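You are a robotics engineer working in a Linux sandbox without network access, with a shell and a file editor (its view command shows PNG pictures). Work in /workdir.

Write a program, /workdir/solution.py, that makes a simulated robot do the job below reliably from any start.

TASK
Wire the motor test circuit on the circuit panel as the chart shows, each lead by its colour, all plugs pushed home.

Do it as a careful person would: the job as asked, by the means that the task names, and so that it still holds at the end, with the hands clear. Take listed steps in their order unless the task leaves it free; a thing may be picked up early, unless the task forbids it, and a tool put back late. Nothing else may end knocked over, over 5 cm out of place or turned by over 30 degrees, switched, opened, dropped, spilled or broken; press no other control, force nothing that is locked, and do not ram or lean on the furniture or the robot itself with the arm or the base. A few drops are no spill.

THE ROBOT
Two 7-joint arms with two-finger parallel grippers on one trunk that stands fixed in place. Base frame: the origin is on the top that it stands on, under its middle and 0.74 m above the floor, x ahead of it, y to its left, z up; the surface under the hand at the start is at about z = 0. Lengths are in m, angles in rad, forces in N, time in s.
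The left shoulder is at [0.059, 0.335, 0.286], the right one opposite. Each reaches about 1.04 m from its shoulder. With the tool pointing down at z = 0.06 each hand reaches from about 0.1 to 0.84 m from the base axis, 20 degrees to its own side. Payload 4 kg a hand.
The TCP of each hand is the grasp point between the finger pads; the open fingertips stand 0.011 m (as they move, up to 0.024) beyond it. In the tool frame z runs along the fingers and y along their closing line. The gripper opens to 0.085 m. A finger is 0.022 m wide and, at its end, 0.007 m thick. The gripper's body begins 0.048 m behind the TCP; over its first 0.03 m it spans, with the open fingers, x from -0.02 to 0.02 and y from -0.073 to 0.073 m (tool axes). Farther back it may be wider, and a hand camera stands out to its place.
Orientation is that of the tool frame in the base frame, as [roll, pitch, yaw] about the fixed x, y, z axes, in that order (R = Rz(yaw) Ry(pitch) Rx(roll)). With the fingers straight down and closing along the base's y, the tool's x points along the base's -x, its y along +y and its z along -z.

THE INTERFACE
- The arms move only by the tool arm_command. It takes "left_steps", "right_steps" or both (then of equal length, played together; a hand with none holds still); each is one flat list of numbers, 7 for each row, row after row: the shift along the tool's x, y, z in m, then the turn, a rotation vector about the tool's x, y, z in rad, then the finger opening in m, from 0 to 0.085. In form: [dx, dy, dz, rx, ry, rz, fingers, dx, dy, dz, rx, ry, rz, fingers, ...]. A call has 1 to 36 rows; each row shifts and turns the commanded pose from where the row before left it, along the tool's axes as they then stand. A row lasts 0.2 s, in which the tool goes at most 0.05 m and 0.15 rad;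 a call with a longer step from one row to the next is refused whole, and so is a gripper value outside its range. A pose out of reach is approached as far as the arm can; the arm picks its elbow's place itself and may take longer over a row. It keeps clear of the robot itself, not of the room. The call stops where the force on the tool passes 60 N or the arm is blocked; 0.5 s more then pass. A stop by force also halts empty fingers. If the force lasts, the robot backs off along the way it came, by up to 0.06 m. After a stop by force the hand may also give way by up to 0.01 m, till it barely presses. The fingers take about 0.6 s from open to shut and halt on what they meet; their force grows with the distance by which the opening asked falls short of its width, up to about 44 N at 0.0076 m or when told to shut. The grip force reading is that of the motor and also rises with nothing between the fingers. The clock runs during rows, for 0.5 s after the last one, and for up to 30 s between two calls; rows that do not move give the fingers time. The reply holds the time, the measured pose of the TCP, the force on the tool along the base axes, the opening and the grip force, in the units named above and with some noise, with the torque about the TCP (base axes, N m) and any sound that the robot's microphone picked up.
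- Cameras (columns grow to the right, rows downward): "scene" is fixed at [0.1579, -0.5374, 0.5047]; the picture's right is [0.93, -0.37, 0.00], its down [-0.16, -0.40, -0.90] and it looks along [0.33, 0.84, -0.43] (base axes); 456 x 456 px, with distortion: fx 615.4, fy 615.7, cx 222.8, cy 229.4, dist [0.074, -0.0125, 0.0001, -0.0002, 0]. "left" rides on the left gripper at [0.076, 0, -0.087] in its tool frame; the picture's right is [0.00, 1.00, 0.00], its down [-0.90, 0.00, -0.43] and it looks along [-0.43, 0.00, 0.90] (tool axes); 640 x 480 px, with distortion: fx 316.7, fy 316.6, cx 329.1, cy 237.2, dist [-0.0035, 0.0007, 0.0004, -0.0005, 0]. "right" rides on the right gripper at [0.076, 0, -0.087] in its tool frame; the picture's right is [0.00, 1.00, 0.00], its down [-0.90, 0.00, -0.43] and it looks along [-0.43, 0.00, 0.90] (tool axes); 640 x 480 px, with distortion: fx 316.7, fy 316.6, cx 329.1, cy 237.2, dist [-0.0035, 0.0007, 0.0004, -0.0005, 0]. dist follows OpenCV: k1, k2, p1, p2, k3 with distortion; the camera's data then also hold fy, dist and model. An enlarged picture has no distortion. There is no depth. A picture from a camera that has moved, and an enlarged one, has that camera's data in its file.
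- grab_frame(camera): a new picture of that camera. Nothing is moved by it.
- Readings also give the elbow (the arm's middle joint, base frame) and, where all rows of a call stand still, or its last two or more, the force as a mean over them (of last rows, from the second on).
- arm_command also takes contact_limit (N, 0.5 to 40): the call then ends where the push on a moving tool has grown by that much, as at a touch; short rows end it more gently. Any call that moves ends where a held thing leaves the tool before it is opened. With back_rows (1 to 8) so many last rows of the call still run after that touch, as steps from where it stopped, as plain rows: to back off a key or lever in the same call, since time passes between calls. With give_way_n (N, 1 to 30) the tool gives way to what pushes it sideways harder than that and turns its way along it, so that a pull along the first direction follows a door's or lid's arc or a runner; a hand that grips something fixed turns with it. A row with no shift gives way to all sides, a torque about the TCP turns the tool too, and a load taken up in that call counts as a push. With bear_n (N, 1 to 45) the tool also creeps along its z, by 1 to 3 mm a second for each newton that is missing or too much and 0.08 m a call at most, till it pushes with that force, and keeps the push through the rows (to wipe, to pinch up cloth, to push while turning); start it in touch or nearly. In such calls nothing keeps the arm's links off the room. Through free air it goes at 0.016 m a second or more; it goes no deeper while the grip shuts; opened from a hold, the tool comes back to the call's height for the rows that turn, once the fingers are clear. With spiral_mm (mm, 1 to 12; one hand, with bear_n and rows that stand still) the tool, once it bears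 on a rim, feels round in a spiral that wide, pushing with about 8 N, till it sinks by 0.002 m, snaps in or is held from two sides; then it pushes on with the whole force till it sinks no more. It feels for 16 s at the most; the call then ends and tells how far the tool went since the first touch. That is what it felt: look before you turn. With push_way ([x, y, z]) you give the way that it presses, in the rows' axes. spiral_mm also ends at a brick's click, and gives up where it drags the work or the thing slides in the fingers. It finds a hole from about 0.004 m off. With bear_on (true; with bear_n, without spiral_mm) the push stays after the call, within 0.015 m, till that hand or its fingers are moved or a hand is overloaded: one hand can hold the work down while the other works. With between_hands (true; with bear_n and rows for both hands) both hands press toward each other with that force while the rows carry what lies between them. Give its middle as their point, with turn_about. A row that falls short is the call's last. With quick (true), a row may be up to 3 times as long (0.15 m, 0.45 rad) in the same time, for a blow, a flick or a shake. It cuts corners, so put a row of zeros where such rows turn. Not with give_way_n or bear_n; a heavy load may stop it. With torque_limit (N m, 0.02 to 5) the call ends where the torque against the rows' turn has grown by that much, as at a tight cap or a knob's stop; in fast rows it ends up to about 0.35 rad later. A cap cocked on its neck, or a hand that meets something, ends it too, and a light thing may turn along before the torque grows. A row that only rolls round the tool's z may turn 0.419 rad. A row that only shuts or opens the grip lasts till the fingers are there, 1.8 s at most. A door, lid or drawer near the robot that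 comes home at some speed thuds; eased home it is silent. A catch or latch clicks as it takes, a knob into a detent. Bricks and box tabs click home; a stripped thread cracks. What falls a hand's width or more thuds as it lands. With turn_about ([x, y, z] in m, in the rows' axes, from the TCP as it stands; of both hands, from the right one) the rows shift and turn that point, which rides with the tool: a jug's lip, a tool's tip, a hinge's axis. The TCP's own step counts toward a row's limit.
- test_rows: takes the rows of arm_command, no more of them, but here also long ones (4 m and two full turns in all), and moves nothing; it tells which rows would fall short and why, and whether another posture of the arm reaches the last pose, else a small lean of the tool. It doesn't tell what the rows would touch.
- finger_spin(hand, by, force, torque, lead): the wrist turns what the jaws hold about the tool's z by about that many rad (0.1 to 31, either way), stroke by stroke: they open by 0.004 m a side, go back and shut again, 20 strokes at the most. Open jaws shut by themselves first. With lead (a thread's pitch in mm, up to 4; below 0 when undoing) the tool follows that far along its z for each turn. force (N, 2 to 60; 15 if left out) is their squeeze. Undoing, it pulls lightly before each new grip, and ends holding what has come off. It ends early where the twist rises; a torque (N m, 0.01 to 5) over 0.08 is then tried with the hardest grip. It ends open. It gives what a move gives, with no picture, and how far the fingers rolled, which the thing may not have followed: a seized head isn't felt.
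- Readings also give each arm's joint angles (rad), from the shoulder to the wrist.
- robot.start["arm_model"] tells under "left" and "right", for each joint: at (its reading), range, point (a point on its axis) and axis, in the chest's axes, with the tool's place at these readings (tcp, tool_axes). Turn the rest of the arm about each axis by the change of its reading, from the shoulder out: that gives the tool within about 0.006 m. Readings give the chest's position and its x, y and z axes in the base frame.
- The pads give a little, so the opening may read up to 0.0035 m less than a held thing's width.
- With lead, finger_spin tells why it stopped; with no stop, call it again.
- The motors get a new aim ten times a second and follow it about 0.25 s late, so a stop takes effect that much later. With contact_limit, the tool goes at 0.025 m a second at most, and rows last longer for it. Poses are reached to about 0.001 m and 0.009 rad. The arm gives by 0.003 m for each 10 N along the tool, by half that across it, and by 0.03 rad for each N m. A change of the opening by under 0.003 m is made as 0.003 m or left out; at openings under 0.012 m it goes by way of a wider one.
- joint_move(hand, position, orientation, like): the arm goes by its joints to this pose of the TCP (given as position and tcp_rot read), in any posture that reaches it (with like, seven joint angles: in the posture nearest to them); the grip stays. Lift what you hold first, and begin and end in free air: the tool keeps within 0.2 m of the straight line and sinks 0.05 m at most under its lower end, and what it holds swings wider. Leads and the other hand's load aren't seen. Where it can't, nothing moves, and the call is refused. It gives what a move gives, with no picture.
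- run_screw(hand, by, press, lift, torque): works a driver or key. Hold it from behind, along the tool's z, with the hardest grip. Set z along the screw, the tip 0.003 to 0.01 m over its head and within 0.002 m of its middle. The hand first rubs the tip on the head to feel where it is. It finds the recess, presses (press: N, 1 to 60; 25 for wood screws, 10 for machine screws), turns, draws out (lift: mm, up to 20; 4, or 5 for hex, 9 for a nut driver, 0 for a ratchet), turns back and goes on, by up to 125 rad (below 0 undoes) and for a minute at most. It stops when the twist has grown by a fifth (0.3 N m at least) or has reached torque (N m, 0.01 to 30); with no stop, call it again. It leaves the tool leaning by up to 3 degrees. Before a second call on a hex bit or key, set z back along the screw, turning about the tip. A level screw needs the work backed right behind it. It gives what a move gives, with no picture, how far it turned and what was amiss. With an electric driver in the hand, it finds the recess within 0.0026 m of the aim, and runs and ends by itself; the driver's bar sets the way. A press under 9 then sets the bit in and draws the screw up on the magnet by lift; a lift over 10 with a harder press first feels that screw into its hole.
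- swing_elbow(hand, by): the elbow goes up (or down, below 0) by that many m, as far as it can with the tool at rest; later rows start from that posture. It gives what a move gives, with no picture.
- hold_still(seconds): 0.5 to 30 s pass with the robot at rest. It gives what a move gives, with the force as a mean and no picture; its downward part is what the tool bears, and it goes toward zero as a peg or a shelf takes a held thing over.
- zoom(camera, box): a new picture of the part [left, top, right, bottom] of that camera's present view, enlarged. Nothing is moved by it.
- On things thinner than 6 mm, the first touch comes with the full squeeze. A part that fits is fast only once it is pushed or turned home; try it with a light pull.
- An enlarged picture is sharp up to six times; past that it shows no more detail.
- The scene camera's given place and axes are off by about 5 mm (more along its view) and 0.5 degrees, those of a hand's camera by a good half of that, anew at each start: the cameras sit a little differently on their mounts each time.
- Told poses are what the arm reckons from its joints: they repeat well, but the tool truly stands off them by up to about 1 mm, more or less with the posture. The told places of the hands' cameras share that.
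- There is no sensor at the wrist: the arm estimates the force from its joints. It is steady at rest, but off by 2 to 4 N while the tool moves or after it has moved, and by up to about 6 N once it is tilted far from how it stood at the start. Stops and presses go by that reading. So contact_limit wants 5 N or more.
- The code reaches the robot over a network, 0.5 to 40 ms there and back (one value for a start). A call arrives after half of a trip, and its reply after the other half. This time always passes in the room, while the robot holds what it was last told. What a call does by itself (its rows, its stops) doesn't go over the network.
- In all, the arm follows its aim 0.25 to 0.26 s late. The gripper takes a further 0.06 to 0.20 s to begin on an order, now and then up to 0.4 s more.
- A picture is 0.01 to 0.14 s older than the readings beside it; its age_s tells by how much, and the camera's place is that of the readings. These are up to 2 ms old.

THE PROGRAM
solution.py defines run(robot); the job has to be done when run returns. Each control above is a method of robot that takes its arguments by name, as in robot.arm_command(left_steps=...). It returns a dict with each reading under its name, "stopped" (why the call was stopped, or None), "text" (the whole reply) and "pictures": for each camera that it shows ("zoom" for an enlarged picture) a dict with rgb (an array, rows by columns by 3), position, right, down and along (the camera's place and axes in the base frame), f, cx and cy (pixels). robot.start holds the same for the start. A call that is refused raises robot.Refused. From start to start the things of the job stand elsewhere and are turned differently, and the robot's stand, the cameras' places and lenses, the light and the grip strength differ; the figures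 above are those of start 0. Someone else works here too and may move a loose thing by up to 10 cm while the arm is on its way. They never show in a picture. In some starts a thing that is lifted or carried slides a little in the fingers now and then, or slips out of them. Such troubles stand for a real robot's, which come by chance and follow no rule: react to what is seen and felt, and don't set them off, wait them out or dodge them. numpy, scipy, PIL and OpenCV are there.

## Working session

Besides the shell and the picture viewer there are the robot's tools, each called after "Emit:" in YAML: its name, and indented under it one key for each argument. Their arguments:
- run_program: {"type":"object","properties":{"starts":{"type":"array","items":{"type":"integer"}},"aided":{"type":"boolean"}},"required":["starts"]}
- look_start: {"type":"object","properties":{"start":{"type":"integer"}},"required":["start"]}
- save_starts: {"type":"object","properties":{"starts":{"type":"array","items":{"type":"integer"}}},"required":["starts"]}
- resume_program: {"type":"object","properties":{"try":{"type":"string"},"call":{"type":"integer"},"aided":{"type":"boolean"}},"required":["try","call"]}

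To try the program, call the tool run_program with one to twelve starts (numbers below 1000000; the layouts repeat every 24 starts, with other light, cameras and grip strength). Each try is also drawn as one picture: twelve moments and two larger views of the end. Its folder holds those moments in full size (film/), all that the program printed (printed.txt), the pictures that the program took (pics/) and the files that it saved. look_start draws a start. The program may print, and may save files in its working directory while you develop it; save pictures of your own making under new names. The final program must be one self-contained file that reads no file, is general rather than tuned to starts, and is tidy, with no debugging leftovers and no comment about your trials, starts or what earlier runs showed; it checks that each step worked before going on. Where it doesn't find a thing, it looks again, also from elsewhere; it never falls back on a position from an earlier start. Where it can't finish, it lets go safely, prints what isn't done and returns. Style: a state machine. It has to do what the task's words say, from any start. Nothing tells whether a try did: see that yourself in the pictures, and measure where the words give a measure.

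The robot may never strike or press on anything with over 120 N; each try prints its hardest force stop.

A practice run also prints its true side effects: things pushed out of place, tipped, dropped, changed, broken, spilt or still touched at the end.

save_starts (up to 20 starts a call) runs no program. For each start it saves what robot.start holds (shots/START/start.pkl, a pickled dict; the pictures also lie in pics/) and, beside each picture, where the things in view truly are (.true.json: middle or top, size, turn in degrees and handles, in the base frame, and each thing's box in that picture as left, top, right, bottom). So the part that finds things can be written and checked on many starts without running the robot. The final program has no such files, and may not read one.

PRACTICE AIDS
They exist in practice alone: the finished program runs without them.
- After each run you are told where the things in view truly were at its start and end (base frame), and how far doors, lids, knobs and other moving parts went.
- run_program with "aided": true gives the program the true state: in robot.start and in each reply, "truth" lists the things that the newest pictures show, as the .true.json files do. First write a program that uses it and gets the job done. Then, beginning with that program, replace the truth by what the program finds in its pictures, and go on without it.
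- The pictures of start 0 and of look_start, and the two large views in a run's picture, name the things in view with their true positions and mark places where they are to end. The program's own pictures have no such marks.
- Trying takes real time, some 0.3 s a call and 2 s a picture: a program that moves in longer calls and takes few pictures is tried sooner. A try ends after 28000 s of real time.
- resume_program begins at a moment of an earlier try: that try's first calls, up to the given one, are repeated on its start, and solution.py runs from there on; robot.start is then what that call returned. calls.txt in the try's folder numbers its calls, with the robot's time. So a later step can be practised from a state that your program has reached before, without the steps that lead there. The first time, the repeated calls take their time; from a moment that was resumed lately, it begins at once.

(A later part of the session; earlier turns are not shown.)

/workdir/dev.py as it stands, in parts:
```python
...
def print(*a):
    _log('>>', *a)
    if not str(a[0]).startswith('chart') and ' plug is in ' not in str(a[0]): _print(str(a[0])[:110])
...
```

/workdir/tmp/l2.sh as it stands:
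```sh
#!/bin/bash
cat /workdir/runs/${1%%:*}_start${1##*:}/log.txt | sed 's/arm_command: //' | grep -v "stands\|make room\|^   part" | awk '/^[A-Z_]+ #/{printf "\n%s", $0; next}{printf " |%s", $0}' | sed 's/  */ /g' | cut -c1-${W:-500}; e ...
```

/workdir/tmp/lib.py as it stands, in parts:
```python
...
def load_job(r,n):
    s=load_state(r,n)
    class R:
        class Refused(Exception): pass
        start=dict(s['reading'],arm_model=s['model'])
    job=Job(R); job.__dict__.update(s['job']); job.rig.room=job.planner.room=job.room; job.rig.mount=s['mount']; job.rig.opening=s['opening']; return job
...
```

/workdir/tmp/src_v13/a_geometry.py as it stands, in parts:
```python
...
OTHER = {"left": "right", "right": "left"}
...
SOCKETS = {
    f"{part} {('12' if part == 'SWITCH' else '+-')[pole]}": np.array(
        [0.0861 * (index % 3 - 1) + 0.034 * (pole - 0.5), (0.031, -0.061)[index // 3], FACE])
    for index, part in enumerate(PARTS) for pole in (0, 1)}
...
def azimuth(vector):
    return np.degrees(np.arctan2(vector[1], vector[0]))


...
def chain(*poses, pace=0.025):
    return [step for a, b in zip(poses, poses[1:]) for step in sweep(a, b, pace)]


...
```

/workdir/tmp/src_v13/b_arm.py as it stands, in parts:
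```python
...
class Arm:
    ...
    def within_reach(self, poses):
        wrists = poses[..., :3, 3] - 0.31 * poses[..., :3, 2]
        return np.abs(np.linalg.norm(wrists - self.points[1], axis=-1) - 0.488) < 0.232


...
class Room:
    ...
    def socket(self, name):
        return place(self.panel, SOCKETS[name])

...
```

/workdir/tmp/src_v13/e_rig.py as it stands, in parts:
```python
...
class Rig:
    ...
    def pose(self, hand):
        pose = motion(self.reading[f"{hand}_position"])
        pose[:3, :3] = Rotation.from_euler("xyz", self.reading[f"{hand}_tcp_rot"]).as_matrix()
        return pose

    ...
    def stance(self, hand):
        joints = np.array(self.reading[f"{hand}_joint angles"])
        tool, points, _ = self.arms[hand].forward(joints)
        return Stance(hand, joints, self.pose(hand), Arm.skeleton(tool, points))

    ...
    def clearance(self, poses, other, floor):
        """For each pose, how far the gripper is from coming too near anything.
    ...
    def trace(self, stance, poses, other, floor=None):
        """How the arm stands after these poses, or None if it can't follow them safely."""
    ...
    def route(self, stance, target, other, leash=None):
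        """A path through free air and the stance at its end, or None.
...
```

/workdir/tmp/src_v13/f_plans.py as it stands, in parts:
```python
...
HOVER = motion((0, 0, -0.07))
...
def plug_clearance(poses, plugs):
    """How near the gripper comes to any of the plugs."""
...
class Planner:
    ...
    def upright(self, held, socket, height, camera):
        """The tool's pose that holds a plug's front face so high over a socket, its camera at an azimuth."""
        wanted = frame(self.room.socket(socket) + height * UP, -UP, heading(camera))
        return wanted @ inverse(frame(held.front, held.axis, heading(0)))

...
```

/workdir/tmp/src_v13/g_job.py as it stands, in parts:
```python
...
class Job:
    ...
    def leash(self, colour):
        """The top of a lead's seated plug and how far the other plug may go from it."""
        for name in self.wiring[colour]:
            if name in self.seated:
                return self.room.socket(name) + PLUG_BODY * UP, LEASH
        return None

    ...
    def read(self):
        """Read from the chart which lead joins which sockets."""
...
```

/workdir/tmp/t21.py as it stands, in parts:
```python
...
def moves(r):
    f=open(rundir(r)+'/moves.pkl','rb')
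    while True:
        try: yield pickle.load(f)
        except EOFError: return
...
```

```bash
cd /workdir && export OMP_NUM_THREADS=1 OPENBLAS_NUM_THREADS=1; W=1200 tmp/l2.sh 057:404 | grep -A1 "INSERT #363"; ls runs | tail -5; ls runs/*057* | head; cat tmp/lib.py; cat tmp/rv.py; cat dev.py
```

```text
INSERT #363 t=609 | wind 87 | panel [261.6 146.3] -91.0 | held [-0.1 37.2] ang 7 moved [-0.1 -1.2] 2 m 0.47 w 10.9 err [-0.7 -0.2 1.9] tilt 88/1 | wind 102 | panel [261.4 146.1] -91.0 | held [-0.1 38. ] ang 4 moved [-0. 0.9] 3 m 0.44 w 10.9 err [-0.7 -0.6 0.6] tilt 87/2 | probe -0.8 -0.2 13.0 | feel True cam -16 | sleeve None #379 | #381 ['heard: snap'] | home True n4 [-0.5 0.5 1.1] F [-0.1 2.1 2.8] | rim - | rim 0.4 | down True 1.1 [0.05]
LET_STAND #386 t=640 |>> green plug is in MOTOR - | #389 ['heard: thud']
057_start398
057_start399
057_start402
057_start404
057_start405
runs/057_start385:
calls.txt
film
film.png
log.txt
moves.pkl
pics
printed.txt
sleeves.pkl
solution.py
import pickle,sys,json,time,glob,os,re
exec('\n\n'.join(open(f).read() for f in sorted(glob.glob('/workdir/src/*.py'))))
np.set_printoptions(precision=3,suppress=True,linewidth=200)
_d=open('/workdir/dev.py').read(); exec(_d[_d.index('def _unflat'):_d.index('def _state')])
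def rundir(r): return glob.glob(f'/workdir/runs/{r.split(":")[0]}_start{r.split(":")[1]}')[0]
def numbers(r,kind='view'): return sorted(int(re.findall(r'(\d+)\.pkl',f)[0]) for f in glob.glob(rundir(r)+f'/{kind}_*.pkl'))
def load_view(r,n):
    d=rundir(r); v=pickle.load(open(f'{d}/view_{n}.pkl','rb'))
    if 'jpg' in v: v['rgb']=cv2.imdecode(v['jpg'],1)
    else:
        pics=sorted(glob.glob(d+'/pics/*_zoom.png'),key=lambda f:int(os.path.basename(f).split('_')[0]))
        v['rgb']=cv2.imread(pics[numbers(r).index(n)])[...,::-1]
    V=View(v,v['tool'],v['mount'],v['screens']); V.truth=v['truth']; V.hand=v['hand']; V.n=n; return V
def load_state(r,n): return _unflat(pickle.load(open(f'{rundir(r)}/state_{n}.pkl','rb')))
def load_job(r,n):
    s=load_state(r,n)
    class R:
        class Refused(Exception): pass
        start=dict(s['reading'],arm_model=s['model'])
    job=Job(R); job.__dict__.update(s['job']); job.rig.room=job.planner.room=job.room; job.rig.mount=s['mount']; job.rig.opening=s['opening']; return job
def draw(V,plugs=(),mask=False):
    im=np.ascontiguousarray(V.rgb[...,::-1].astype(np.uint8))
    for p in plugs:
        if p is None: continue
        a,b,c=outline(V.eye,p.front[None],p.axis[None],1e-4); ok=(c&V.shows(a))[0]
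        for q,o in zip(V.project(a[0]),ok): cv2.circle(im,tuple(int(x) for x in q),3,(255,0,255) if o else (255,255,255),-1 if o else 1)
        cv2.circle(im,tuple(int(x) for x in V.project(p.at(-PIN))),4,(0,255,255),1)
    cv2.putText(im,f'{V.n}{V.hand[0]}',(4,28),0,1,(255,0,255),2); return im
def sheet(ims,cols=4,scale=0.6,name='a'):
    ims=[cv2.resize(i,(int(640*scale),int(480*scale)),interpolation=cv2.INTER_AREA) for i in ims]
    while len(ims)%cols: ims.append(np.zeros_like(ims[0]))
    cv2.imwrite(f'/workdir/tmp/{name}.png',np.vstack([np.hstack(ims[i:i+cols]) for i in range(0,len(ims),cols)]))
def labels_of(r):
    S=numbers(r,'state'); a=[n for n in S if load_state(r,n)['state']=='calibrate'][-1]; b=min(n for n in S if n>a)
    pose=load_state(r,b)['job']['room'].panel; sights=[]
    for n in numbers(r):
        if a<n<=b:
            v=load_view(r,n); p=search_panel(v,pose)
            if p is not None: sights.append((v.hand,v,panel_collars(v,p)))
    m,p,e=calibrate(sights,pose); return photograph_labels([v for _,v,_ in sights],p)
exec(open('/workdir/tmp/lib.py').read())
# rv.py cols scale run:start a-b c ... [run:start ...]
ims=[]
for a in sys.argv[3:]:
    if ':' in a: r=a; continue
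    lo,hi=(a.split('-')*2)[:2]
    ims+=[draw(load_view(r,n)) for n in numbers(r) if int(lo)<=n<=int(hi)]
sheet(ims,int(sys.argv[1]),float(sys.argv[2]))


# ---- development only
import time as _time, pickle as _pickle
np.set_printoptions(precision=3, suppress=True, linewidth=200)
_truth = {}
def _true_plug(job, colour, plug):
    T = [t for t in _truth.get('t') or [] if t['name'] == colour + ' plug']
    if not T: return ''
    t = min(T, key=lambda t: np.linalg.norm(plug.at(0.0095) - t['centre']))
    return 'err %s tilt %.0f/%s' % (((plug.at(0.0095) - t['centre']) * 1000).round(1), np.degrees(np.arcsin(abs(plug.axis[2]))), t.get('tilt'))
class _Spy:
    def __init__(s, robot): s.r = robot; s.n = 0; s.start = robot.start; s.Refused = robot.Refused
    def __getattr__(s, k):
        f = getattr(s.r, k)
        def g(**kw):
            s.n += 1; r = f(**kw)
            if r.get('truth') is not None: _truth['t'] = r['truth']
            if r.get('stopped') or 'heard' in r.get('text', ''):
                t = r['text']
                if 'blocked' in (r.get('stopped') or ''): _log('  joints', r['left_joint angles'], r['right_joint angles'], r['left_elbow'], r['right_elbow'])
                _log('  #%d %s: %s %s' % (s.n, k, (r.get('stopped') or '')[:60], [l[:70] for l in t.split('\n') if 'heard' in l or 'since' in l]))
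            return r
        return g
_lines = []
def _log(*a):
    _lines.append(' '.join(str(x) for x in a)); open('log.txt', 'a').write(_lines[-1] + '\n')
_print = print
def print(*a):
    _log('>>', *a)
    if not str(a[0]).startswith('chart') and ' plug is in ' not in str(a[0]): _print(str(a[0])[:110])
def _wrap(name):
    f = getattr(Job, name)
    def g(self, *a):
        rig = self.rig; t0 = _time.process_time()
        _log('%s #%d t=%.0f' % (name.upper(), rig.robot.n, rig.reading['t']))
        _pickle.dump(_state(self, name), open('state_%d.pkl' % rig.robot.n, 'wb'))
        try: return f(self, *a)
        finally:
            if name == 'approach' and self.errand:
                e = self.errand; _log('  ', e.plug.front, 'az %.0f el %.0f m %.2f' % (azimuth(e.plug.axis), np.degrees(np.arcsin(e.plug.axis[2])), e.plug.match), _true_plug(self, e.colour, e.plug))
            if name == 'pick': _log('   w %.1f' % (rig.width(self.errand.pinch.hand) * 1000))
            if name == 'watch' and self.errand and self.errand.pinch:
                e = self.errand; _log('  ', e.colour, e.socket, e.plug.front, 'az %.0f el %.0f m %.2f' % (azimuth(e.plug.axis), np.degrees(np.arcsin(e.plug.axis[2])), e.plug.match), tuple(e.pinch.__dict__.values()), e.direct, {c[0]: len(p) for c, p in self.loose.items()})
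            if _time.process_time() - t0 > 6: _log('   cpu %.0f' % (_time.process_time() - t0))
    g.__name__ = name; setattr(Job, name, g)
def _flat(x):
    if isinstance(x, (Plug, Pinch, Errand, Room)): return ('@', type(x).__name__, {k: _flat(v) for k, v in x.__dict__.items()})
    if isinstance(x, dict): return {k: _flat(v) for k, v in x.items()}
    if isinstance(x, list): return [_flat(v) for v in x]
    if isinstance(x, tuple): return tuple(_flat(v) for v in x)
    return x
def _unflat(x):
    if isinstance(x, tuple) and len(x) == 3 and isinstance(x[0], str) and x[0] == '@': return globals()[x[1]](**{k: _unflat(v) for k, v in x[2].items()})
    if isinstance(x, dict): return {k: _unflat(v) for k, v in x.items()}
    if isinstance(x, list): return [_unflat(v) for v in x]
    if isinstance(x, tuple): return tuple(_unflat(v) for v in x)
    return x
def _state(job, name):
    rig = job.rig
    return _flat(dict(job={k: v for k, v in job.__dict__.items() if k not in ('rig', 'planner', 'views', 'survey', 'surveyed')}, mount=rig.mount, opening=rig.opening, state=name, n=rig.robot.n, model=rig.robot.start['arm_model'], reading={k: v for k, v in rig.reading.items() if k not in ('pictures', 'truth')}))
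for _n in 'survey seek_chart calibrate read watch approach pick shove hand_over insert let_stand lay_down recover inspect press unplug put_back'.split(): _wrap(_n)
def _after(cls, name, say):
    f = getattr(cls, name) if cls else globals()[name]
    def g(*a, **k):
        r = f(*a, **k); say(r, *a); return r
    setattr(cls, name, g) if cls else globals().__setitem__(name, g)
_mh = Job.measure_held
def _measure(self, first, *a):
    b = self.held; p = _mh(self, first, *a); h = self.held
    if not p: _log('   held not seen'); return p
    _log('   held', (h.front * 1000).round(1)[::2], 'ang %.0f' % np.degrees(np.arctan2(h.axis[0], h.axis[2])), 'moved', ((h.front - b.front) * 1000).round(1)[::2], '%.0f' % angle_between(h.axis, b.axis), 'm %.2f' % p.match, 'w %.1f' % (self.rig.width(self.holder) * 1000), _true_plug(self, self.errand.colour, p)); return p
Job.measure_held = _measure
_after(None, 'calibrate', lambda r, *a: _log('   cal rms %.3f' % (r[2] * 1000), [int(np.isfinite(p).sum() // 2) for _, _, p in a[0]]))
_after(Job, 'refine_walls', lambda r, s: _log('   walls %.3f %.3f' % (s.room.walls['back'][1], s.room.walls['left'][1])))
_after(None, 'standing_height', lambda r, v, c, *a: _log('   stands', c, '%.1f/%.2f' % (r[0] * 1000, r[1])))
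_after(None, 'rim_height', lambda r, *a: _log('   rim', '-' if r is None else '%.1f' % (r * 1000)))
_after(Job, 'is_down', lambda r, s: _log('   down', r, '%.1f' % (s.held_height * 1000), [t['centre'][2] for t in _truth.get('t') or [] if t['name'].endswith('plug') and np.linalg.norm(np.array(t['centre'][:2]) - s.room.socket(s.errand.socket)[:2]) < 0.005]))
_after(Job, 'relocate_panel', lambda r, s, *a: _log('   panel' + '?' * (not r), (s.room.panel[:2, 3] * 1000).round(1), '%.1f' % azimuth(s.room.panel[:3, 0])))
_after(Job, 'feel_in', lambda r, s, c: _log('   feel', r, 'cam %.0f' % c))
_after(Job, 'cord_in_way', lambda r, *a: r and _log('   cord', r))
_after(Job, 'cord_under_sleeve', lambda r, s, *a: (_log('   sleeve', r, '#%d' % s.rig.robot.n), _pickle.dump((s.rig.robot.n, _flat(s.held.moved(s.rig.pose(s.holder)))), open('sleeves.pkl', 'ab'))))
_after(Job, 'push_aside', lambda r, *a: _log('   stroke'))
_after(None, 'find_again', lambda r, v, *a: (len(v) == 2 or not r) and _log('   again', len(v), r and round(r.match, 2)))
_fi = Job.feel_in
def _feel(self, camera):
    play = Rig.play
    def play2(rig, hand, poses, **k):
        r = play(rig, hand, poses, **k)
        if k.get('contact_limit') == 7:
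            d = rotate(place(rig.pose(hand), self.held.front) - self.room.socket(self.errand.socket), UP, -camera) * 1000
            _log('   probe %.1f %.1f %.1f' % tuple(d))
        return r
    Rig.play = play2
    try: return _fi(self, camera)
    finally: Rig.play = play
Job.feel_in = _feel
_ph = Job.push_home
def _ph2(s, *a):
    n = s.rig.robot.n; r = _ph(s, *a)
    _log('   home', bool(r), 'n%d' % (s.rig.robot.n - n - 1), ((place(s.rig.pose(s.holder), s.held.front) - s.room.socket(s.errand.socket)) * 1000).round(1), 'F', s.rig.force(s.holder)); return r
Job.push_home = _ph2
_after(Rig, 'take_view', lambda r, s, h, *a: r or _log('   no view', h))
_unroll = Rig.unroll
def _unroll2(self, hand, **k):
    a = self.stance(hand).joints; n = self.robot.n; _unroll(self, hand, **k)
    if self.robot.n > n: _log('   unroll', hand, a.round(1), self.stance(hand).joints.round(1))
Rig.unroll = _unroll2
_after(Rig, 'make_room', lambda r, s, h, *a: _log('   make room', h))
_after(Planner, 'meeting', lambda r, s, g, *a: r and g.pose[2, 3] > 0 and s.rig.opening[g.hand] == 0 and _log('   meet', r.path[-1][:3, 3], tuple(r.takeover.__dict__.values())))
_play = Rig.play
_ins = Planner.insertion
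def _ins2(self, stance, held, socket, seated, other, leash, tried=None):
    r = _ins(self, stance, held, socket, seated, other, leash, tried or ())
    if r and leash and tried is not None: _log('   wind %.0f' % winding([stance.pose, *r[0]], leash[0]))
    return r
Planner.insertion = _ins2
_after(Rig, 'wriggle', lambda r, s, h: _log('   wriggle', h, r))
_after(Rig, 'attempt', lambda r, s, h, *a: r or _log('   GAVE UP', h))
_sp = Rig.sure_part
def _sp2(self, hand, poses):
    r = _sp(self, hand, poses)
    if r < len(poses): _log('   part %s%d/%d' % (hand[0], r, len(poses)))
    return r
Rig.sure_part = _sp2
def _play2(self, hand, poses, **k):
    a = self.stance(hand); o = self.stance(OTHER[hand]); r = _play(self, hand, poses, **k)
    if len(poses) > 4: _pickle.dump((self.robot.n, hand, a.joints, a.pose, np.array(poses), self.stance(hand).joints, r, o.joints), open('moves.pkl', 'ab'))
    return r
Rig.play = _play2
_look = Rig.look
def _look2(self, hand, *a):
    v = _look(self, hand, *a)
    _pickle.dump(dict(hand=hand, tool=v.tool, mount=self.mount[hand], screens=v.screens, f=v.focus, cx=v.middle[0], cy=v.middle[1], truth=_truth.get('t')), open('view_%d.pkl' % self.robot.n, 'wb')); return v
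Rig.look = _look2
Job.MOST_TROUBLES = 12
_RESUME = _FAKE = _SET = None
def run(robot):
    spy = _Spy(robot)
    if _RESUME:
        s = min((_unflat(_pickle.loads(__import__('base64').b64decode(x))) for x in _RESUME), key=lambda s: abs(s['reading']['t'] - robot.start['t']))
        spy.start = {**s['reading'], **robot.start, 'arm_model': s['model']}; spy.n = s['n']
    job = Job(spy)
    if _RESUME:
        job.__dict__.update(s['job']); job.rig.room = job.planner.room = job.room; job.rig.mount = s['mount']; job.rig.opening = s['opening']
        job.retaken = getattr(job, 'retaken', [])
        if job.seated and job.panel_place is None: job.panel_place = job.room.panel
        if _SET: job.room.panel, job.panel_place = (on_table(x, y, np.radians(a)) for x, y, a in _SET); job.unchecked = []; s['state'] = 'watch'
        if _FAKE: job.panel_place = shifted(job.room.panel, (_FAKE[0], _FAKE[1], 0)) @ on_table(0, 0, np.radians(_FAKE[2])); _log('goal', job.panel_place[:2, 3], azimuth(job.panel_place[:3, 0]))
        job.survey = lambda: job.watch if s['state'] == 'watch' else getattr(job, s['state'])
    try: job.run()
    finally: _print('t=%.0f calls=%d' % (job.rig.reading['t'], job.rig.robot.n))
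```

```bash
cd /workdir && sed -n 1,413p src/e_rig.py
```

```text
# ---------------------------------------------------------------- moving

def too_near(free):
    """Whether a path with these clearances ends too near to something, or gets nearer to it than it began."""
    return free[-1] < 0 or free.min() < min(free[0] - MM, 0)


class Rig:
    """The robot's controls, with checks, and paths that keep clear of the room."""

    def __init__(self, robot, room):
        self.robot, self.room, self.reading = robot, room, robot.start
        x, _, z = np.array(self.reading["chest axes"])
        chest = frame(self.reading["chest position"], z, x)
        self.arms = {hand: Arm(self.reading["arm_model"][hand], chest) for hand in OTHER}
        self.opening = {hand: min(self.width(hand), 0.085) for hand in OTHER}
        self.mount = {hand: CAMERA for hand in OTHER}
        self.caution = 0.02
        self.heard = set()

    def pose(self, hand):
        pose = motion(self.reading[f"{hand}_position"])
        pose[:3, :3] = Rotation.from_euler("xyz", self.reading[f"{hand}_tcp_rot"]).as_matrix()
        return pose

    def width(self, hand):
        return self.reading[f"{hand}_gripper_width"]

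    def force(self, hand):
        return np.array(self.reading[f"{hand}_force"])

    def stance(self, hand):
        joints = np.array(self.reading[f"{hand}_joint angles"])
        tool, points, _ = self.arms[hand].forward(joints)
        return Stance(hand, joints, self.pose(hand), Arm.skeleton(tool, points))

    def command(self, hand, steps, **options):
        """Play rows of six numbers with the hand's opening; gives the reason of a stop."""
        for first in range(0, len(steps), 36):
            rows = [float(v) for step in steps[first:first + 36] for v in (*step, self.opening[hand])]
            try:
                self.reading = self.robot.arm_command(**{f"{hand}_steps": rows}, **options)
            except self.robot.Refused as refusal:
                raise Trouble(f"the {hand} hand's move was refused: {refusal}") from refusal
            self.heard.update(word for line in self.reading["text"].splitlines() if line.startswith("heard")
                              for word in ("snap", "pop") if word in line)
            if self.reading["stopped"]:
                return self.reading["stopped"]
        return None

    def play(self, hand, poses, **options):
        """Lead the tool through these poses; gives the reason of a stop."""
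        path = [self.pose(hand), *poses, poses[-1]]
        steps = [inverse(a) @ b for a, b in zip(path, path[1:])]
        return self.command(hand, [(*s[:3, 3], *turn_of(s[:3, :3])) for s in steps], **options)

    def paced(self, hand, poses):
        """A path with more poses where a joint would have to turn so fast that the elbow takes another way."""
        joints, path = self.stance(hand).joints, [self.pose(hand)]
        for pose in poses:
            before, joints = joints, (self.arms[hand].follow(joints, [pose], strict=False) or [joints])[0]
            step, count = inverse(path[-1]) @ pose, int(np.abs(joints - before).max() / 0.165) + 1
            path += [path[-1] @ motion(share * step[:3, 3], share * turn_of(step[:3, :3]))
                     for share in np.arange(1, count + 1) / count]
        return path[1:]

    def sure_part(self, hand, poses):
        """How many of these poses can be played before the elbow, which picks its own way, could meet a wall."""
        stance = self.stance(hand)
        if not (followed := self.arms[hand].follow(stance.joints, poses, strict=False)):
            return len(poses)
        elbows = np.vstack([stance.skeleton[ELBOW], followed[1][:, ELBOW]])
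        doubt = np.minimum(0.2 * np.cumsum(np.linalg.norm(np.diff(elbows, axis=0), axis=1)), 0.035)
        free = self.room.side_distance(elbows) - LINK_RADII[ELBOW]
        return int(np.logical_and.accumulate(free[1:] - doubt > min(0.004, free[0] - 0.004)).sum())

    def move(self, hand, poses, **options):
        """Play a path that has to be followed to its end, in parts where the elbow has little room."""
        poses = self.paced(hand, poses)
        while poses:
            if not (count := self.sure_part(hand, poses)):
                self.raise_elbow(hand)
                poses[:1] = sweep(self.pose(hand), poses[0])
                if not (count := self.sure_part(hand, poses)):
                    raise Trouble(f"the {hand} elbow has no room")
            self.arrive(hand, poses[:count], **options)
            poses = poses[count:]

    def arrive(self, hand, poses, **options):
        """Play a path and check that the hand got to its end; a blocked arm goes back a little."""
        path = [self.pose(hand), *poses]
        stopped = self.play(hand, poses, **options)
        misses = [gap(self.pose(hand), pose) @ np.array([1, 0.2]) for pose in path]
        if stopped and "blocked" in stopped:
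            self.play(hand, chain(self.pose(hand), *path[max(np.argmin(misses) - 1, 0)::-1][:4]))
            self.caution = min(self.caution + 0.008, 0.05)
        elif not stopped and 0.004 < misses[-1] < 0.03:
            stopped = self.play(hand, poses[-1:], **options)
        distance, angle = gap(self.pose(hand), poses[-1])
        if stopped or distance > 0.006 or angle > 0.05:
            raise Trouble(f"the {hand} hand did not arrive ({stopped or 'it fell short'})")

    def attempt(self, hand, poses):
        """Play a path that may be given up on the way; tells whether the hand got to its end."""
        try:
            self.move(hand, poses)
        except Trouble:
            return False
        return True

    def line(self, hand, target, pace=0.04, **options):
        self.move(hand, sweep(self.pose(hand), target, pace), **options)

    def trim(self, hand, target):
        """Take out what is left of the way to a pose that has to be exact."""
        distance, angle = gap(self.pose(hand), target)
        if distance > 0.5 * MM or angle > 0.008:
            self.line(hand, target, 0.01)

    def go(self, hand, target):
        """Travel through free air, from above if there is room, so as not to catch a cord from below.

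        Tells whether there was a way.
        """
        for rise in (0.05, 0, 0.05, 0):
            above, other = shifted(target, rise * UP), self.stance(OTHER[hand])
            found, descent = self.route(self.stance(hand), above, other), chain(above, target, pace=0.02)
            if found and self.trace(found[1], descent, other):
                self.move(hand, found[0] + descent)
                return True
            if not rise:
                self.raise_elbow(hand)
        return False

    def grip(self, hand, opening):
        self.opening[hand] = opening
        self.command(hand, [np.zeros(6)] * 2)

    def unrolling(self, stance, pose=None):
        """A pose, by default just over the present one, and its joint angles with no link rolled round.

        None unless the arm is free to swing there.
        """
        arm, other = self.arms[stance.hand], self.stance(OTHER[stance.hand])
        pose = shifted(stance.pose, 0.04 * UP) if pose is None else pose
        if (joints := arm.unrolled(pose)) is None:
            return None
        way = [arm.forward(each)[:2] for each in np.linspace(stance.joints, joints, 24)]
        tools, skeletons = np.array([tool for tool, _ in way]), np.array([arm.skeleton(*each) for each in way])
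        places, ends = tools[:, :3, 3], tools[[0, -1], :3, 3]
        if segment_distance(places, *ends).max() > 0.185 or places[:, 2].min() < ends[:, 2].min() - 0.04:
            return None
        if too_near(self.clearance(tools, other, 0.13)) or too_near(self.link_clearance(skeletons, other)):
            return None
        return pose, joints

    def unroll(self, hand, anywhere=False):
        """Swing an empty hand's arm back by its joints if a link has rolled round toward its stops.

        With anywhere, the hand may go to a resting place for that.
        """
        stance = self.stance(hand)
        if Arm.roll(stance.joints) < 1 or not self.opening[hand]:
            return
        anywhere, poses = anywhere and Arm.roll(stance.joints) > 1.3, [None]
        if anywhere:
            poses += sorted(self.resting_places(hand), key=lambda pose: gap(stance.pose, pose) @ np.array([1, 0.1]))
        for pose, joints in filter(None, (self.unrolling(stance, each) for each in poses)):
            with contextlib.suppress(self.robot.Refused):
                self.reading = self.robot.joint_move(
                    hand=hand, position=pose[:3, 3].tolist(), like=joints.tolist(),
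                    orientation=Rotation.from_matrix(pose[:3, :3]).as_euler("xyz").tolist())
                return
        found = anywhere and self.way_out(hand, self.pose(OTHER[hand])[:3, 3],
                                          lambda end: Arm.roll(end.joints) < 1 or self.unrolling(end), 600)
        if found and self.attempt(hand, found[0]):
            self.unroll(hand)

    def raise_elbow(self, hand):
        """Undo the elbow's drift to the side, as far as there is room."""
        self.unroll(hand)
        stance = self.stance(hand)
        skeletons = self.arms[hand].swing(stance.joints)
        if len(skeletons):
            free = self.link_clearance(np.concatenate([stance.skeleton[None], skeletons]), self.stance(OTHER[hand]))
            free = free[1:] > min(free[0] - MM, 0.022)
            rise = skeletons[np.logical_and.accumulate(free), ELBOW, 2] - stance.skeleton[ELBOW, 2]
            if len(rise) and rise[-1] > 0.012:
                with contextlib.suppress(self.robot.Refused):
                    self.reading = self.robot.swing_elbow(hand=hand, by=float(rise[-1]))

    def jaws(self, hand):
        """A gripper's boxes as its fingers stand; open ones are drawn a little thicker."""
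        boxes = gripper_boxes(self.width(hand) + 0.003)
        inner = gripper_boxes(self.width(hand) - 0.002)[:FINGER_BOXES]
        return np.vstack([boxes, inner]) if self.opening[hand] else boxes

    def screens(self, hand, pose):
        """All that can hide a thing from a hand's camera when its tool has this pose."""
        other = self.stance(OTHER[hand])
        return [(pose, self.jaws(hand)), (other.pose, self.jaws(other.hand)), *other.screens(), *self.room.screens()]

    def camera(self, hand):
        pose = self.pose(hand)
        return Camera(pose @ self.mount[hand], self.screens(hand, pose))

    def look(self, hand, points=None, margin=0.0):
        """A picture from a hand's camera, enlarged to the part that shows these points."""
        box, camera = np.array([0, 0, 640, 480]), self.camera(hand)
        if points is not None:
            pixels, reach = camera.project(points), margin / camera.pixel_size(points)[:, None]
            low, high = np.clip([(pixels - reach).min(0), (pixels + reach).max(0)], 0, box[2:])
            size = box[2:] * max(((high - low) / box[2:]).max(), 1 / 6)
            low = np.clip((low + high - size) / 2, 0, box[2:] - size)
            box = np.r_[low, low + size]
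        reply = self.robot.zoom(camera=hand, box=[int(round(edge)) for edge in box])
        return View(reply["pictures"]["zoom"], self.pose(hand), self.mount[hand], camera.screens)

    def take_view(self, hand, points, sight, distance, top=None):
        """Bring a hand's camera to where it shows most of the points, seen about along sight.

        With top, a direction, the picture's top should lie that way. Tells whether it got there.
        """
        middle, stance, other = points.mean(0), self.stance(hand), self.stance(OTHER[hand])
        ways = frame(middle, sight, heading(0))[:3, :3]
        options = []
        for (side, off), scale, spin in itertools.product(
                [(0, 0), *itertools.product(range(0, 360, 60), (15, 30))], (1, 0.85, 1.2), range(0, 360, 30)):
            along = ways @ heading(side, off - 90)
            camera = frame(middle - scale * distance * along, along, ways @ heading(spin))
            pose = camera @ motion(turn=(-0.28, 0, 0)) @ inverse(CAMERA)
            way, turn = gap(stance.pose, pose)
            cost = off / 60 + abs(scale - 1) + way + 0.15 * turn
            options.append((cost + (0 if top is None else angle_between(pose[:3, 0], top) / 60), pose))
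        costs, poses = map(np.array, zip(*options))
        fit = self.arms[hand].within_reach(poses)
        fit[fit] = self.clearance(poses[fit], other, 0.11) > 0 if fit.any() else False
        queue, rolling = sorted((cost, index, False) for index, cost in enumerate(costs) if fit[index]), set()
        for _ in range(400):
            if not queue:
                break
            cost, index, rated = heapq.heappop(queue)
            if not rated:
                shown = Camera(poses[index] @ CAMERA, self.screens(hand, poses[index])).shows(points).mean()
                if shown > 0.4:
                    heapq.heappush(queue, (cost + 6 * (1 - shown), index, True))
            elif found := self.route(stance, poses[index], other):
                if Arm.roll(found[1].joints) < max(Arm.roll(stance.joints), 1.3) or index in rolling:
                    return self.attempt(hand, found[0])
                rolling.add(index)
                heapq.heappush(queue, (cost + 0.5, index, True))
        return False

    def resting_places(self, hand):
        """Free poses for an idle hand, with its tool pointing about down."""
        side = self.arms[hand].points[1][1]
        poses = np.array([
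            frame((x, side * share, z), heading(0, 90 - tilt), heading(yaw, 1))
            for x, share, z, tilt, yaw in itertools.product(
                (0.2, 0.28, 0.36, 0.44, 0.52), (0.4, 0.8, 1.0, 1.3, 1.6), (0.22, 0.32, 0.42), (-15, 0),
                range(0, 360, 90))])
        poses = poses[self.arms[hand].within_reach(poses)]
        return poses[self.clearance(poses, self.stance(OTHER[hand]), 0.11) > 0]

    def way_out(self, hand, point, suits=bool, tries=120):
        """The path that takes an idle hand well away from a point to a stance that suits, and that stance; or None."""
        stance, other = self.stance(hand), self.stance(OTHER[hand])
        for pose in sorted(self.resting_places(hand), key=lambda pose: gap(stance.pose, pose) @ np.array([0.2, 0.03])
                           - min(np.linalg.norm((pose[:3, 3] - point) * (1, 1, 0.4)), 0.45))[:tries]:
            if (found := self.route(stance, pose, other)) and suits(found[1]):
                return found
        return None

    def make_room(self, hand, point):
        """Take an idle hand away from a point."""
        if found := self.way_out(hand, point) or self.wriggle(hand) and self.way_out(hand, point):
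            self.attempt(hand, found[0])

    def wriggle(self, hand):
        """Bring an arm out of a corner to an easy posture, by small shifts and turns; tells whether it did."""
        other, order, seen = self.stance(OTHER[hand]), itertools.count(1), set()
        queue = [(0, 0, [], self.stance(hand))]
        while queue and len(seen) < 2500:
            _, _, path, start = heapq.heappop(queue)
            if Arm.strain(start.joints) < 1:
                return bool(path) and self.attempt(hand, path)
            for way in np.vstack([np.eye(3), -np.eye(3)]):
                turn = motion(turn=0.3 * way @ start.pose[:3, :3])
                for target in (shifted(start.pose, 0.05 * way), start.pose @ turn):
                    key = tuple(np.round(target[:3, [0, 2, 3]] / (0.5, 0.25, 0.04)).ravel())
                    steps = sweep(start.pose, target, 0.03)
                    if key not in seen and (end := self.trace(start, steps, other, 0.1)):
                        seen.add(key)
                        cost = Arm.strain(end.joints) + 0.01 * len(path + steps)
                        heapq.heappush(queue, (cost, next(order), path + steps, end))
        return False

    def rise(self, hand):
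        """Lift a hand straight up out of the reach of cords, if there is room."""
        stance = self.stance(hand)
        path = sweep(stance.pose, shifted(stance.pose, (0.23 - stance.pose[2, 3]) * UP), 0.025)
        if stance.pose[2, 3] < 0.22 and self.trace(stance, path, self.stance(OTHER[hand])):
            self.play(hand, path)

    def duck(self, hand):
        """Lower a hand whose arm stands close under the shelf, and draw it in."""
        stance, other = self.stance(hand), self.stance(OTHER[hand])
        if self.link_clearance(stance.skeleton[None], None) < 0:
            for back in (0.08, 0.05, 0.11):
                path = sweep(stance.pose, shifted(stance.pose, (-back, 0, min(0.21 - stance.pose[2, 3], -0.02))), 0.02)
                if self.trace(stance, path, other):
                    self.play(hand, path)
                    return

    def back_off(self, hand):
        """Draw a hand back from whatever it is near, and up."""
        for _ in range(2):
            stance, other = self.stance(hand), self.stance(OTHER[hand])
            back, height = -stance.pose[:3, 2], stance.pose[2, 3]
            if height > 0.145 and np.linalg.norm(stance.pose[:3, 3] - other.pose[:3, 3]) > 0.12:
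                return
            rise = max(0.16 - height, 0.04)
            for shift in (rise * back, rise * UP, rise * UP + 0.05 * heading(0), rise * UP - 0.05 * heading(0)):
                poses = sweep(stance.pose, shifted(stance.pose, shift), 0.02)
                if self.trace(stance, poses, other):
                    self.play(hand, poses)
                    break

    def clearance(self, poses, other, floor):
        """For each pose, how far the gripper is from coming too near anything.

        It has to stay floor above the table; with no floor it may all but touch the
        table, the panel and the other gripper.
        """
        poses = np.array(poses)
        points = np.vstack([FINGER_POINTS, HAND_POINTS]) @ poses[:, :3, :3].transpose(0, 2, 1)
        points += poses[:, None, :3, 3]
        free = np.minimum(self.room.side_distance(points) - np.minimum(MARGINS + 0.008, 0.014),
                          self.room.ground_distance(points) - MARGINS)
        for arm in self.arms.values():
            free = np.minimum(free, segment_distance(points, arm.points[1] * (1, 1, 0), arm.points[1]) - 0.08)
        if floor:
            free = np.minimum(free, points[..., 2] - floor)
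        free = free.min(1)
        if other is not None:
            near = np.linalg.norm(poses[:, None, :3, 3] - other.skeleton, axis=-1).min(1) < 0.36
            if near.any():
                points = points[near]
                links = cdist(points.reshape(-1, 3), other.skeleton) - LINK_RADII - 0.015
                body = box_distance(place(inverse(other.pose), points), HAND_BOXES[FINGER_BOXES:])
                free[near] = np.min([free[near], links.reshape(len(points), -1).min(1),
                                     body.min(1) - (0.02 if floor else 0.002)], axis=0)
        return free

    def link_clearance(self, skeletons, other):
        """For each skeleton, how far the arm is from coming too near anything."""
        links = skeletons[:, 2:]
        free = np.minimum(self.room.side_distance(links), self.room.ground_distance(links)) - self.caution
        if other is not None:
            reach = np.linalg.norm(links[:, :, None] - other.skeleton, axis=-1) - LINK_RADII
            body = box_distance(place(inverse(other.pose), links), HAND_BOXES)
            free = np.min([free, reach.min(-1) - 0.015, body - 0.012], axis=0)
        return (free - LINK_RADII[2:]).min(1)

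    def trace(self, stance, poses, other, floor=None):
        """How the arm stands after these poses, or None if it can't follow them safely."""
        arm = self.arms[stance.hand]
        if not arm.within_reach(np.array(poses[1:] or poses)).all():
            return None
        if too_near(self.clearance([stance.pose, *poses], other, floor)):
            return None
        if not (followed := arm.follow(stance.joints, poses)):
            return None
        joints, skeletons = followed
        if arm.is_flipped(joints) and not arm.is_flipped(stance.joints):
            return None
        if too_near(self.link_clearance(np.concatenate([stance.skeleton[None], skeletons]), other)):
            return None
        return Stance(stance.hand, joints, poses[-1], skeletons[-1])

    def route(self, stance, target, other, leash=None):
        """A path through free air and the stance at its end, or None.

        With a leash, a point and a length, the tool stays so near to that point.
        """
        start = stance.pose
        floor = min(0.11, start[2, 3] - 0.05, target[2, 3] - 0.05)
        if not self.arms[stance.hand].within_reach(target) or self.clearance([target], other, floor) < 0:
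            return None
        outward = unit((start[:3, 3] + target[:3, 3] - 2 * self.arms[stance.hand].points[1]) * (1, 1, 0))
        aside = unit(self.arms[stance.hand].points[1] * (0, 1, 0))
        detours = (0 * UP, 0.08 * UP, 0.05 * UP + 0.08 * outward, 0.05 * UP - 0.08 * outward,
                   0.05 * UP - 0.1 * aside, 0.05 * UP + 0.1 * aside)
        for long_way in (False, True):
            rough = sweep(start, target, 0.04, long_way)[::-3][::-1]
            ending = self.arms[stance.hand].follow(stance.joints, rough, strict=False)
            if not ending or self.link_clearance(ending[1][-1:], other) < -0.005:
                continue
            for detour in detours:
                poses = sweep(start, target, 0.032 if detour.any() else 0.04, long_way)
                if detour.any():
                    bulge = np.minimum(1.3 * np.sin(np.linspace(0, np.pi, len(poses) + 1)[1:]), 1)
                    poses = [shifted(pose, share * detour) for pose, share in zip(poses, bulge)]
                places = np.array([start, *poses])[:, :3, 3]
                if np.linalg.norm(np.diff(places, axis=0), axis=1).max() > 0.049:
                    continue
                if leash:
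                    reach = np.linalg.norm(places - leash[0], axis=1)
                    if reach.max() > max(leash[1], reach[0], reach[-1]) + MM:
                        continue
                if end := self.trace(stance, poses, other, floor):
                    return poses, end
        return None
```

```bash
cd /workdir && export OMP_NUM_THREADS=1 OPENBLAS_NUM_THREADS=1; python tmp/rv.py 4 0.55 057:404 364-400; sed -n 380,395p runs/057_start404/calls.txt | cut -c1-200; ls runs/057_start404/film; python - <<'P'
exec(open('/workdir/tmp/lib.py').read())
f=open('/workdir/runs/057_start404/moves.pkl','rb')
while True:
    try: m=pickle.load(f)
    except EOFError: break
    if 363<=m[0]<=392:
        print(m[0],m[1],len(m[4]),m[3][:3,3],'->',m[4][-1][:3,3],'cam',round(azimuth(m[3][:3,0])),round(azimuth(m[4][-1][:3,0])),m[6])
j=load_job('057:404',386); print({k:j.room.socket(k).round(3) for k in SOCKETS})
P
```

```text
380 631.0 s arm_command
381 633.1 s arm_command
382 635.2 s arm_command
383 638.1 s arm_command
384 640.3 s arm_command
385 640.3 s zoom
386 640.4 s zoom
387 641.6 s arm_command
388 643.9 s arm_command
389 645.4 s arm_command
390 648.9 s arm_command
391 651.4 s arm_command
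392 651.5 s zoom
393 651.8 s zoom
394 651.9 s zoom
395 651.9 s zoom
00_0s.png
01_33s.png
02_68s.png
03_96s.png
04_128s.png
05_160s.png
06_215s.png
07_278s.png
08_351s.png
09_437s.png
10_567s.png
11_673s.png
363 left 5 [0.36  0.375 0.192] -> [0.36  0.398 0.258] cam 90 90 None
364 right 19 [0.36  0.336 0.198] -> [0.199 0.043 0.153] cam 90 -31 None
366 left 8 [0.359 0.398 0.258] -> [0.281 0.149 0.26 ] cam 90 85 None
371 left 8 [0.281 0.149 0.26 ] -> [0.209 0.212 0.25 ] cam 85 141 None
375 right 5 [0.203 0.043 0.152] -> [0.201 0.043 0.098] cam -16 -16 None
377 right 6 [0.201 0.044 0.098] -> [0.201 0.043 0.089] cam -16 -16 None
388 right 8 [0.2   0.043 0.078] -> [0.225 0.035 0.166] cam -16 -16 None
390 left 13 [0.266 0.167 0.18 ] -> [0.52  0.536 0.22 ] cam 154 180 None
391 right 8 [0.225 0.035 0.233] -> [0.174 0.084 0.223] cam -16 -31 None
{'BATTERY +': array([0.294, 0.249, 0.04 ]), 'BATTERY -': array([0.294, 0.215, 0.04 ]), 'SWITCH 1': array([0.293, 0.163, 0.04 ]), 'SWITCH 2': array([0.292, 0.129, 0.04 ]), 'LAMP +': array([0.291, 0.077, 0.04 ]), 'LAMP -': array([0.291, 0.043, 0.04 ]), 'BUZZER +': array([0.202, 0.25 , 0.04 ]), 'BUZZER -': array([0.202, 0.216, 0.04 ]), 'METER +': array([0.201, 0.164, 0.04 ]), 'METER -': array([0.2 , 0.13, 0.04]), 'MOTOR +': array([0.199, 0.078, 0.04 ]), 'MOTOR -': array([0.199, 0.044, 0.04 ])}
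```

View /workdir/tmp/a.png

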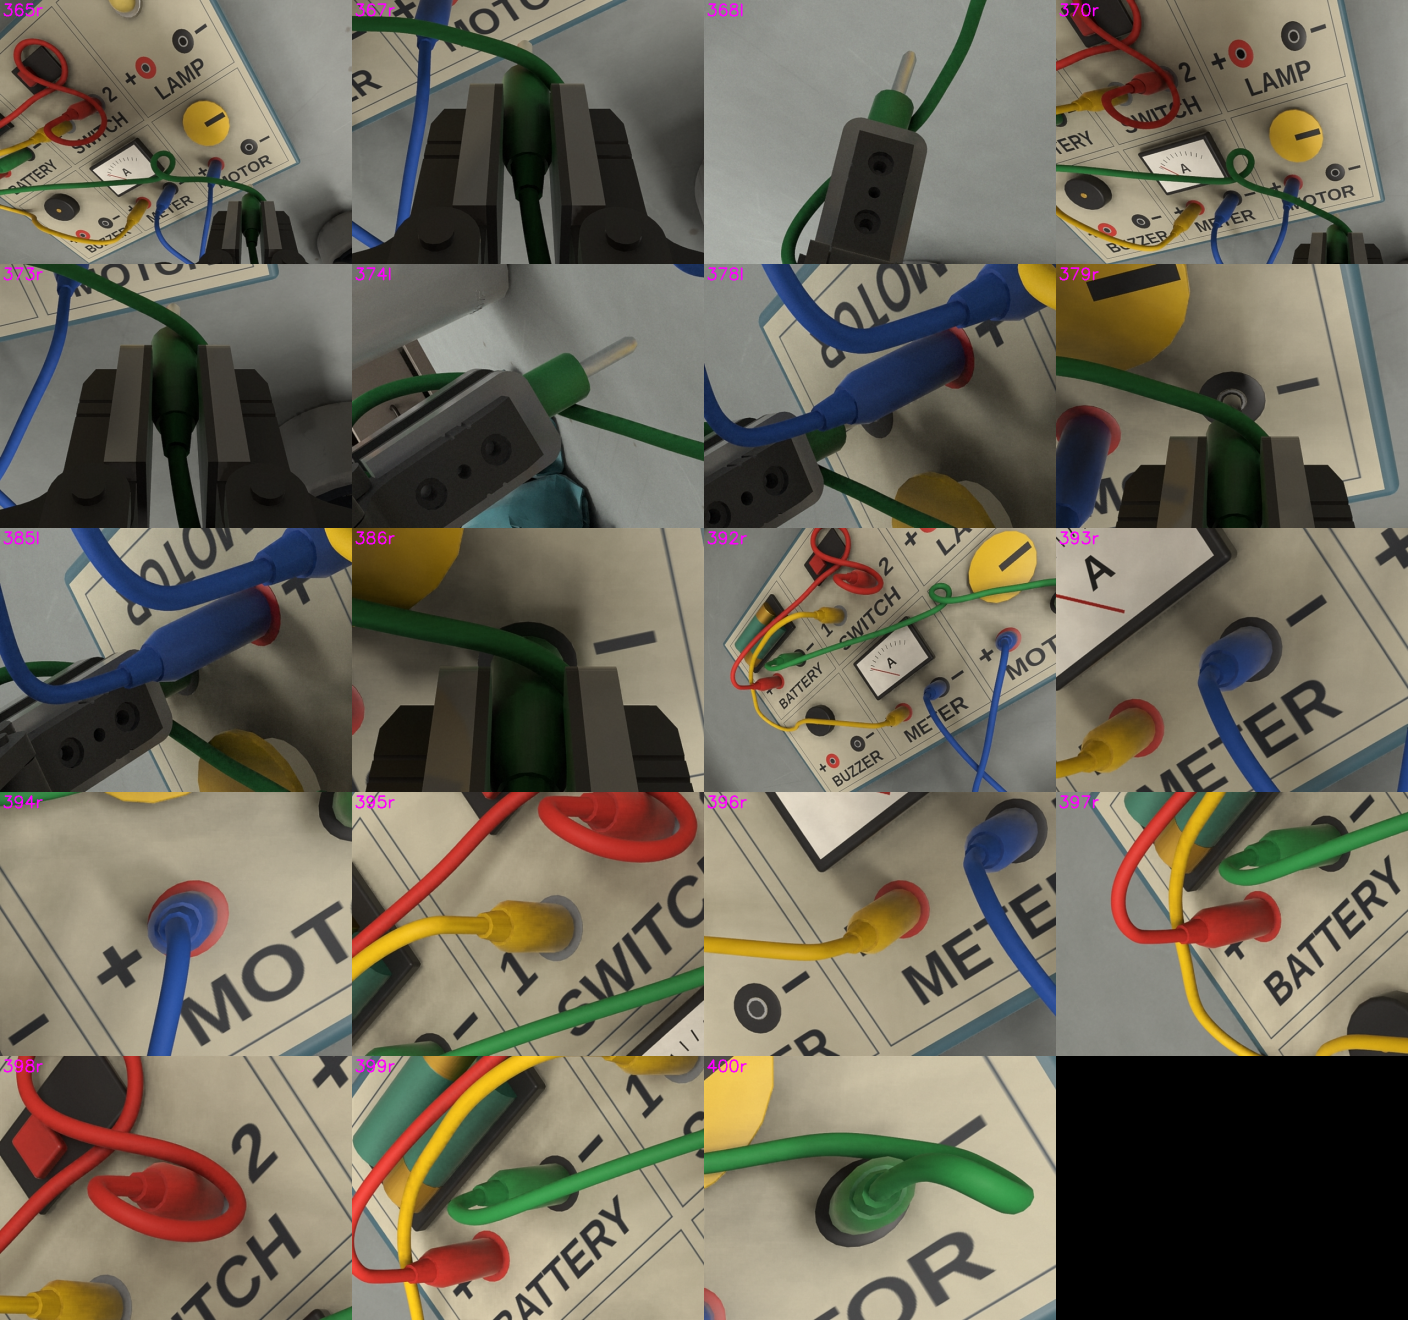

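```bash
cd /workdir && export OMP_NUM_THREADS=1 OPENBLAS_NUM_THREADS=1; W=330 tmp/l2.sh 057:394 | tail -42 | head -24; python - <<'P'
exec(open('/workdir/tmp/lib.py').read())
j=load_job('057:394',379); rig=j.rig; P=j.planner
hand=j.holder; st=rig.stance(hand); other=rig.stance(OTHER[hand]); e=j.errand
print(hand, st.joints, st.pose[:3,3], azimuth(st.pose[:3,0]), j.held.front, j.held.axis, 'socket', j.room.socket(e.socket), 'leash', j.leash(e.colour))
print('other', other.joints, other.pose[:3,3])
socket=e.socket; held=j.held; leash=j.leash(e.colour)
for camera in range(-180,180,15):
    top, home = (P.upright(held, socket, h, camera) for h in (0.075, 0))
    a=rig.arms[hand].within_reach(home); b=plug_clearance([home], j.standing)
    f=rig.route(st, top, other, leash); f2=rig.route(st, top, None, leash); f3=rig.route(st, top, None, None)
    t=f2 and rig.trace(f2[1], chain(top, home, home @ HOVER), None)
    print(camera, a, round(b*1000,1), bool(f), bool(f2), bool(f3), bool(t), 'cl', rig.clearance([top,home],None,None).round(3))
P
```

```text
HAND_OVER #368 t=675 | meet [0.36 0.112 0.186] (0, 20) | held [-5. 22.6] ang 78 moved [-1.1 1.5] 2 m 0.60 w 10.8 err [-0.3 -2.4 0.5] tilt 42/50
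INSERT #379 t=690 |>> insert: the green plug did not go into MOTOR -
RECOVER #380 t=692 | panel? [ 237.6 -118. ] -90.7 | no view left | panel? [ 237.6 -118. ] -90.7
LAY_DOWN #384 t=694
WATCH #389 t=712 | panel [ 236.7 -116.1] -90.7 | green MOTOR - [0.328 0.151 0.005] az 95 el -11 m 0.55 ('left', 1, 10, 0, 0, 0.007) True {'g': 1}
APPROACH #394 t=719 | [0.328 0.151 0.005] az 95 el -11 m 0.51 err [-0.2 -1.5 0.1] tilt 11/77
PICK #396 t=724 | w 10.8
HAND_OVER #400 t=733 | meet [0.36 0.109 0.188] (0, 20) | held [-4.6 20.9] ang 78 moved [-0.8 0.8] 2 m 0.61 w 10.8 err [-0.7 -1.9 0. ] tilt 27/63
INSERT #410 t=745 |>> insert: the green plug did not go into MOTOR -
RECOVER #411 t=747 | panel? [ 236.7 -116.1] -90.7 | panel [ 237.3 -117.9] -90.7
LAY_DOWN #414 t=751
WATCH #421 t=772 | panel [ 237.8 -115.6] -90.7 | green MOTOR - [0.299 0.186 0.006] az 89 el 0 m 0.56 ('left', 1, 0, 0, 0, 0.007) True {'g': 1}
APPROACH #426 t=780 | [0.299 0.186 0.005] az 93 el -13 m 0.50 err [ 0.1 -0.6 0.3] tilt 13/77
PICK #431 t=789 | w 10.8
HAND_OVER #435 t=798 | meet [0.36 0.11 0.19] (0, 20) | held [-4.9 22.2] ang 79 moved [-0.8 0.8] 1 m 0.70 w 10.8 err [-0.5 -2.1 -0.5] tilt 26/65
INSERT #444 t=810 |>> insert: the green plug did not go into MOTOR -
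RECOVER #445 t=811 | panel? [ 237.8 -115.6] -90.7 | panel [ 237.8 -117.9] -90.8
LAY_DOWN #448 t=815
WATCH #455 t=838 | panel [ 237.4 -117.5] -90.7 | green MOTOR - [0.368 0.158 0.005] az 50 el -10 m 0.59 ('left', 1, 10, 0, 0, 0.007) True {'g': 1}
APPROACH #462 t=845 | [0.368 0.158 0.005] az 50 el -13 m 0.56 err [ 0.4 -0.8 0.4] tilt 13/77
PICK #464 t=850 | w 10.8
HAND_OVER #468 t=859 | meet [0.36 0.108 0.19 ] (0, 20) | held [-5.3 22.8] ang 79 moved [-1.1 1. ] 1 m 0.71 w 10.8 err [-0.9 -1.5 -0.5] tilt 25/65
INSERT #478 t=872 |>> insert: the green plug did not go into MOTOR -
RECOVER #479 t=874 | panel? [ 237.4 -117.5] -90.7 | panel [ 237.6 -118. ] -90.6
right [ 0.283  0.431 -0.501  1.955 -0.527  0.469  1.297] [0.36  0.072 0.198] 89.72519071748694 [0.004 0.    0.036] [0.263 0.    0.965] socket [ 0.175 -0.22   0.04 ] leash (array([ 0.269, -0.049,  0.075]), 0.265)
other [ 0.44   0.113  0.382  2.105 -0.677  1.014 -1.239] [0.36  0.147 0.248]
-180 False 4.0 False False False False cl [-0.011 -0.011]
-165 False 3.2 False False False False cl [-0.041 -0.041]
-150 False 6.1 False False False False cl [-0.048 -0.048]
-135 False 9.2 False False False False cl [-0.047 -0.047]
-120 False 13.1 False False False False cl [-0.047 -0.047]
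-105 False 16.4 False False False False cl [-0.042 -0.042]
-90 False 19.5 False False False False cl [-0.013 -0.013]
-75 False 16.1 False False False False cl [0.003 0.002]
-60 False 12.6 False False False False cl [0.01  0.003]
-45 False 9.0 False False False False cl [0.015 0.001]
-30 False 5.6 False False False False cl [0.02  0.001]
-15 False 3.3 True True True False cl [0.03  0.004]
0 False 4.0 True True True False cl [0.045 0.008]
15 False 2.7 True True True False cl [0.05  0.009]
30 True 3.3 True True True False cl [0.052 0.009]
45 True 7.1 True True True False cl [0.057 0.008]
60 True 10.1 True True True False cl [0.053 0.003]
75 False 13.3 True True True False cl [0.05  0.001]
90 False 16.6 True True True False cl [0.046 0.001]
105 False 13.0 True True True False cl [0.031 0.003]
120 False 9.7 False False False False cl [0.02  0.003]
135 False 7.0 False False False False cl [0.015 0.003]
150 False 3.2 False False False False cl [0.01  0.003]
165 False 2.9 False False False False cl [0.003 0.003]
```

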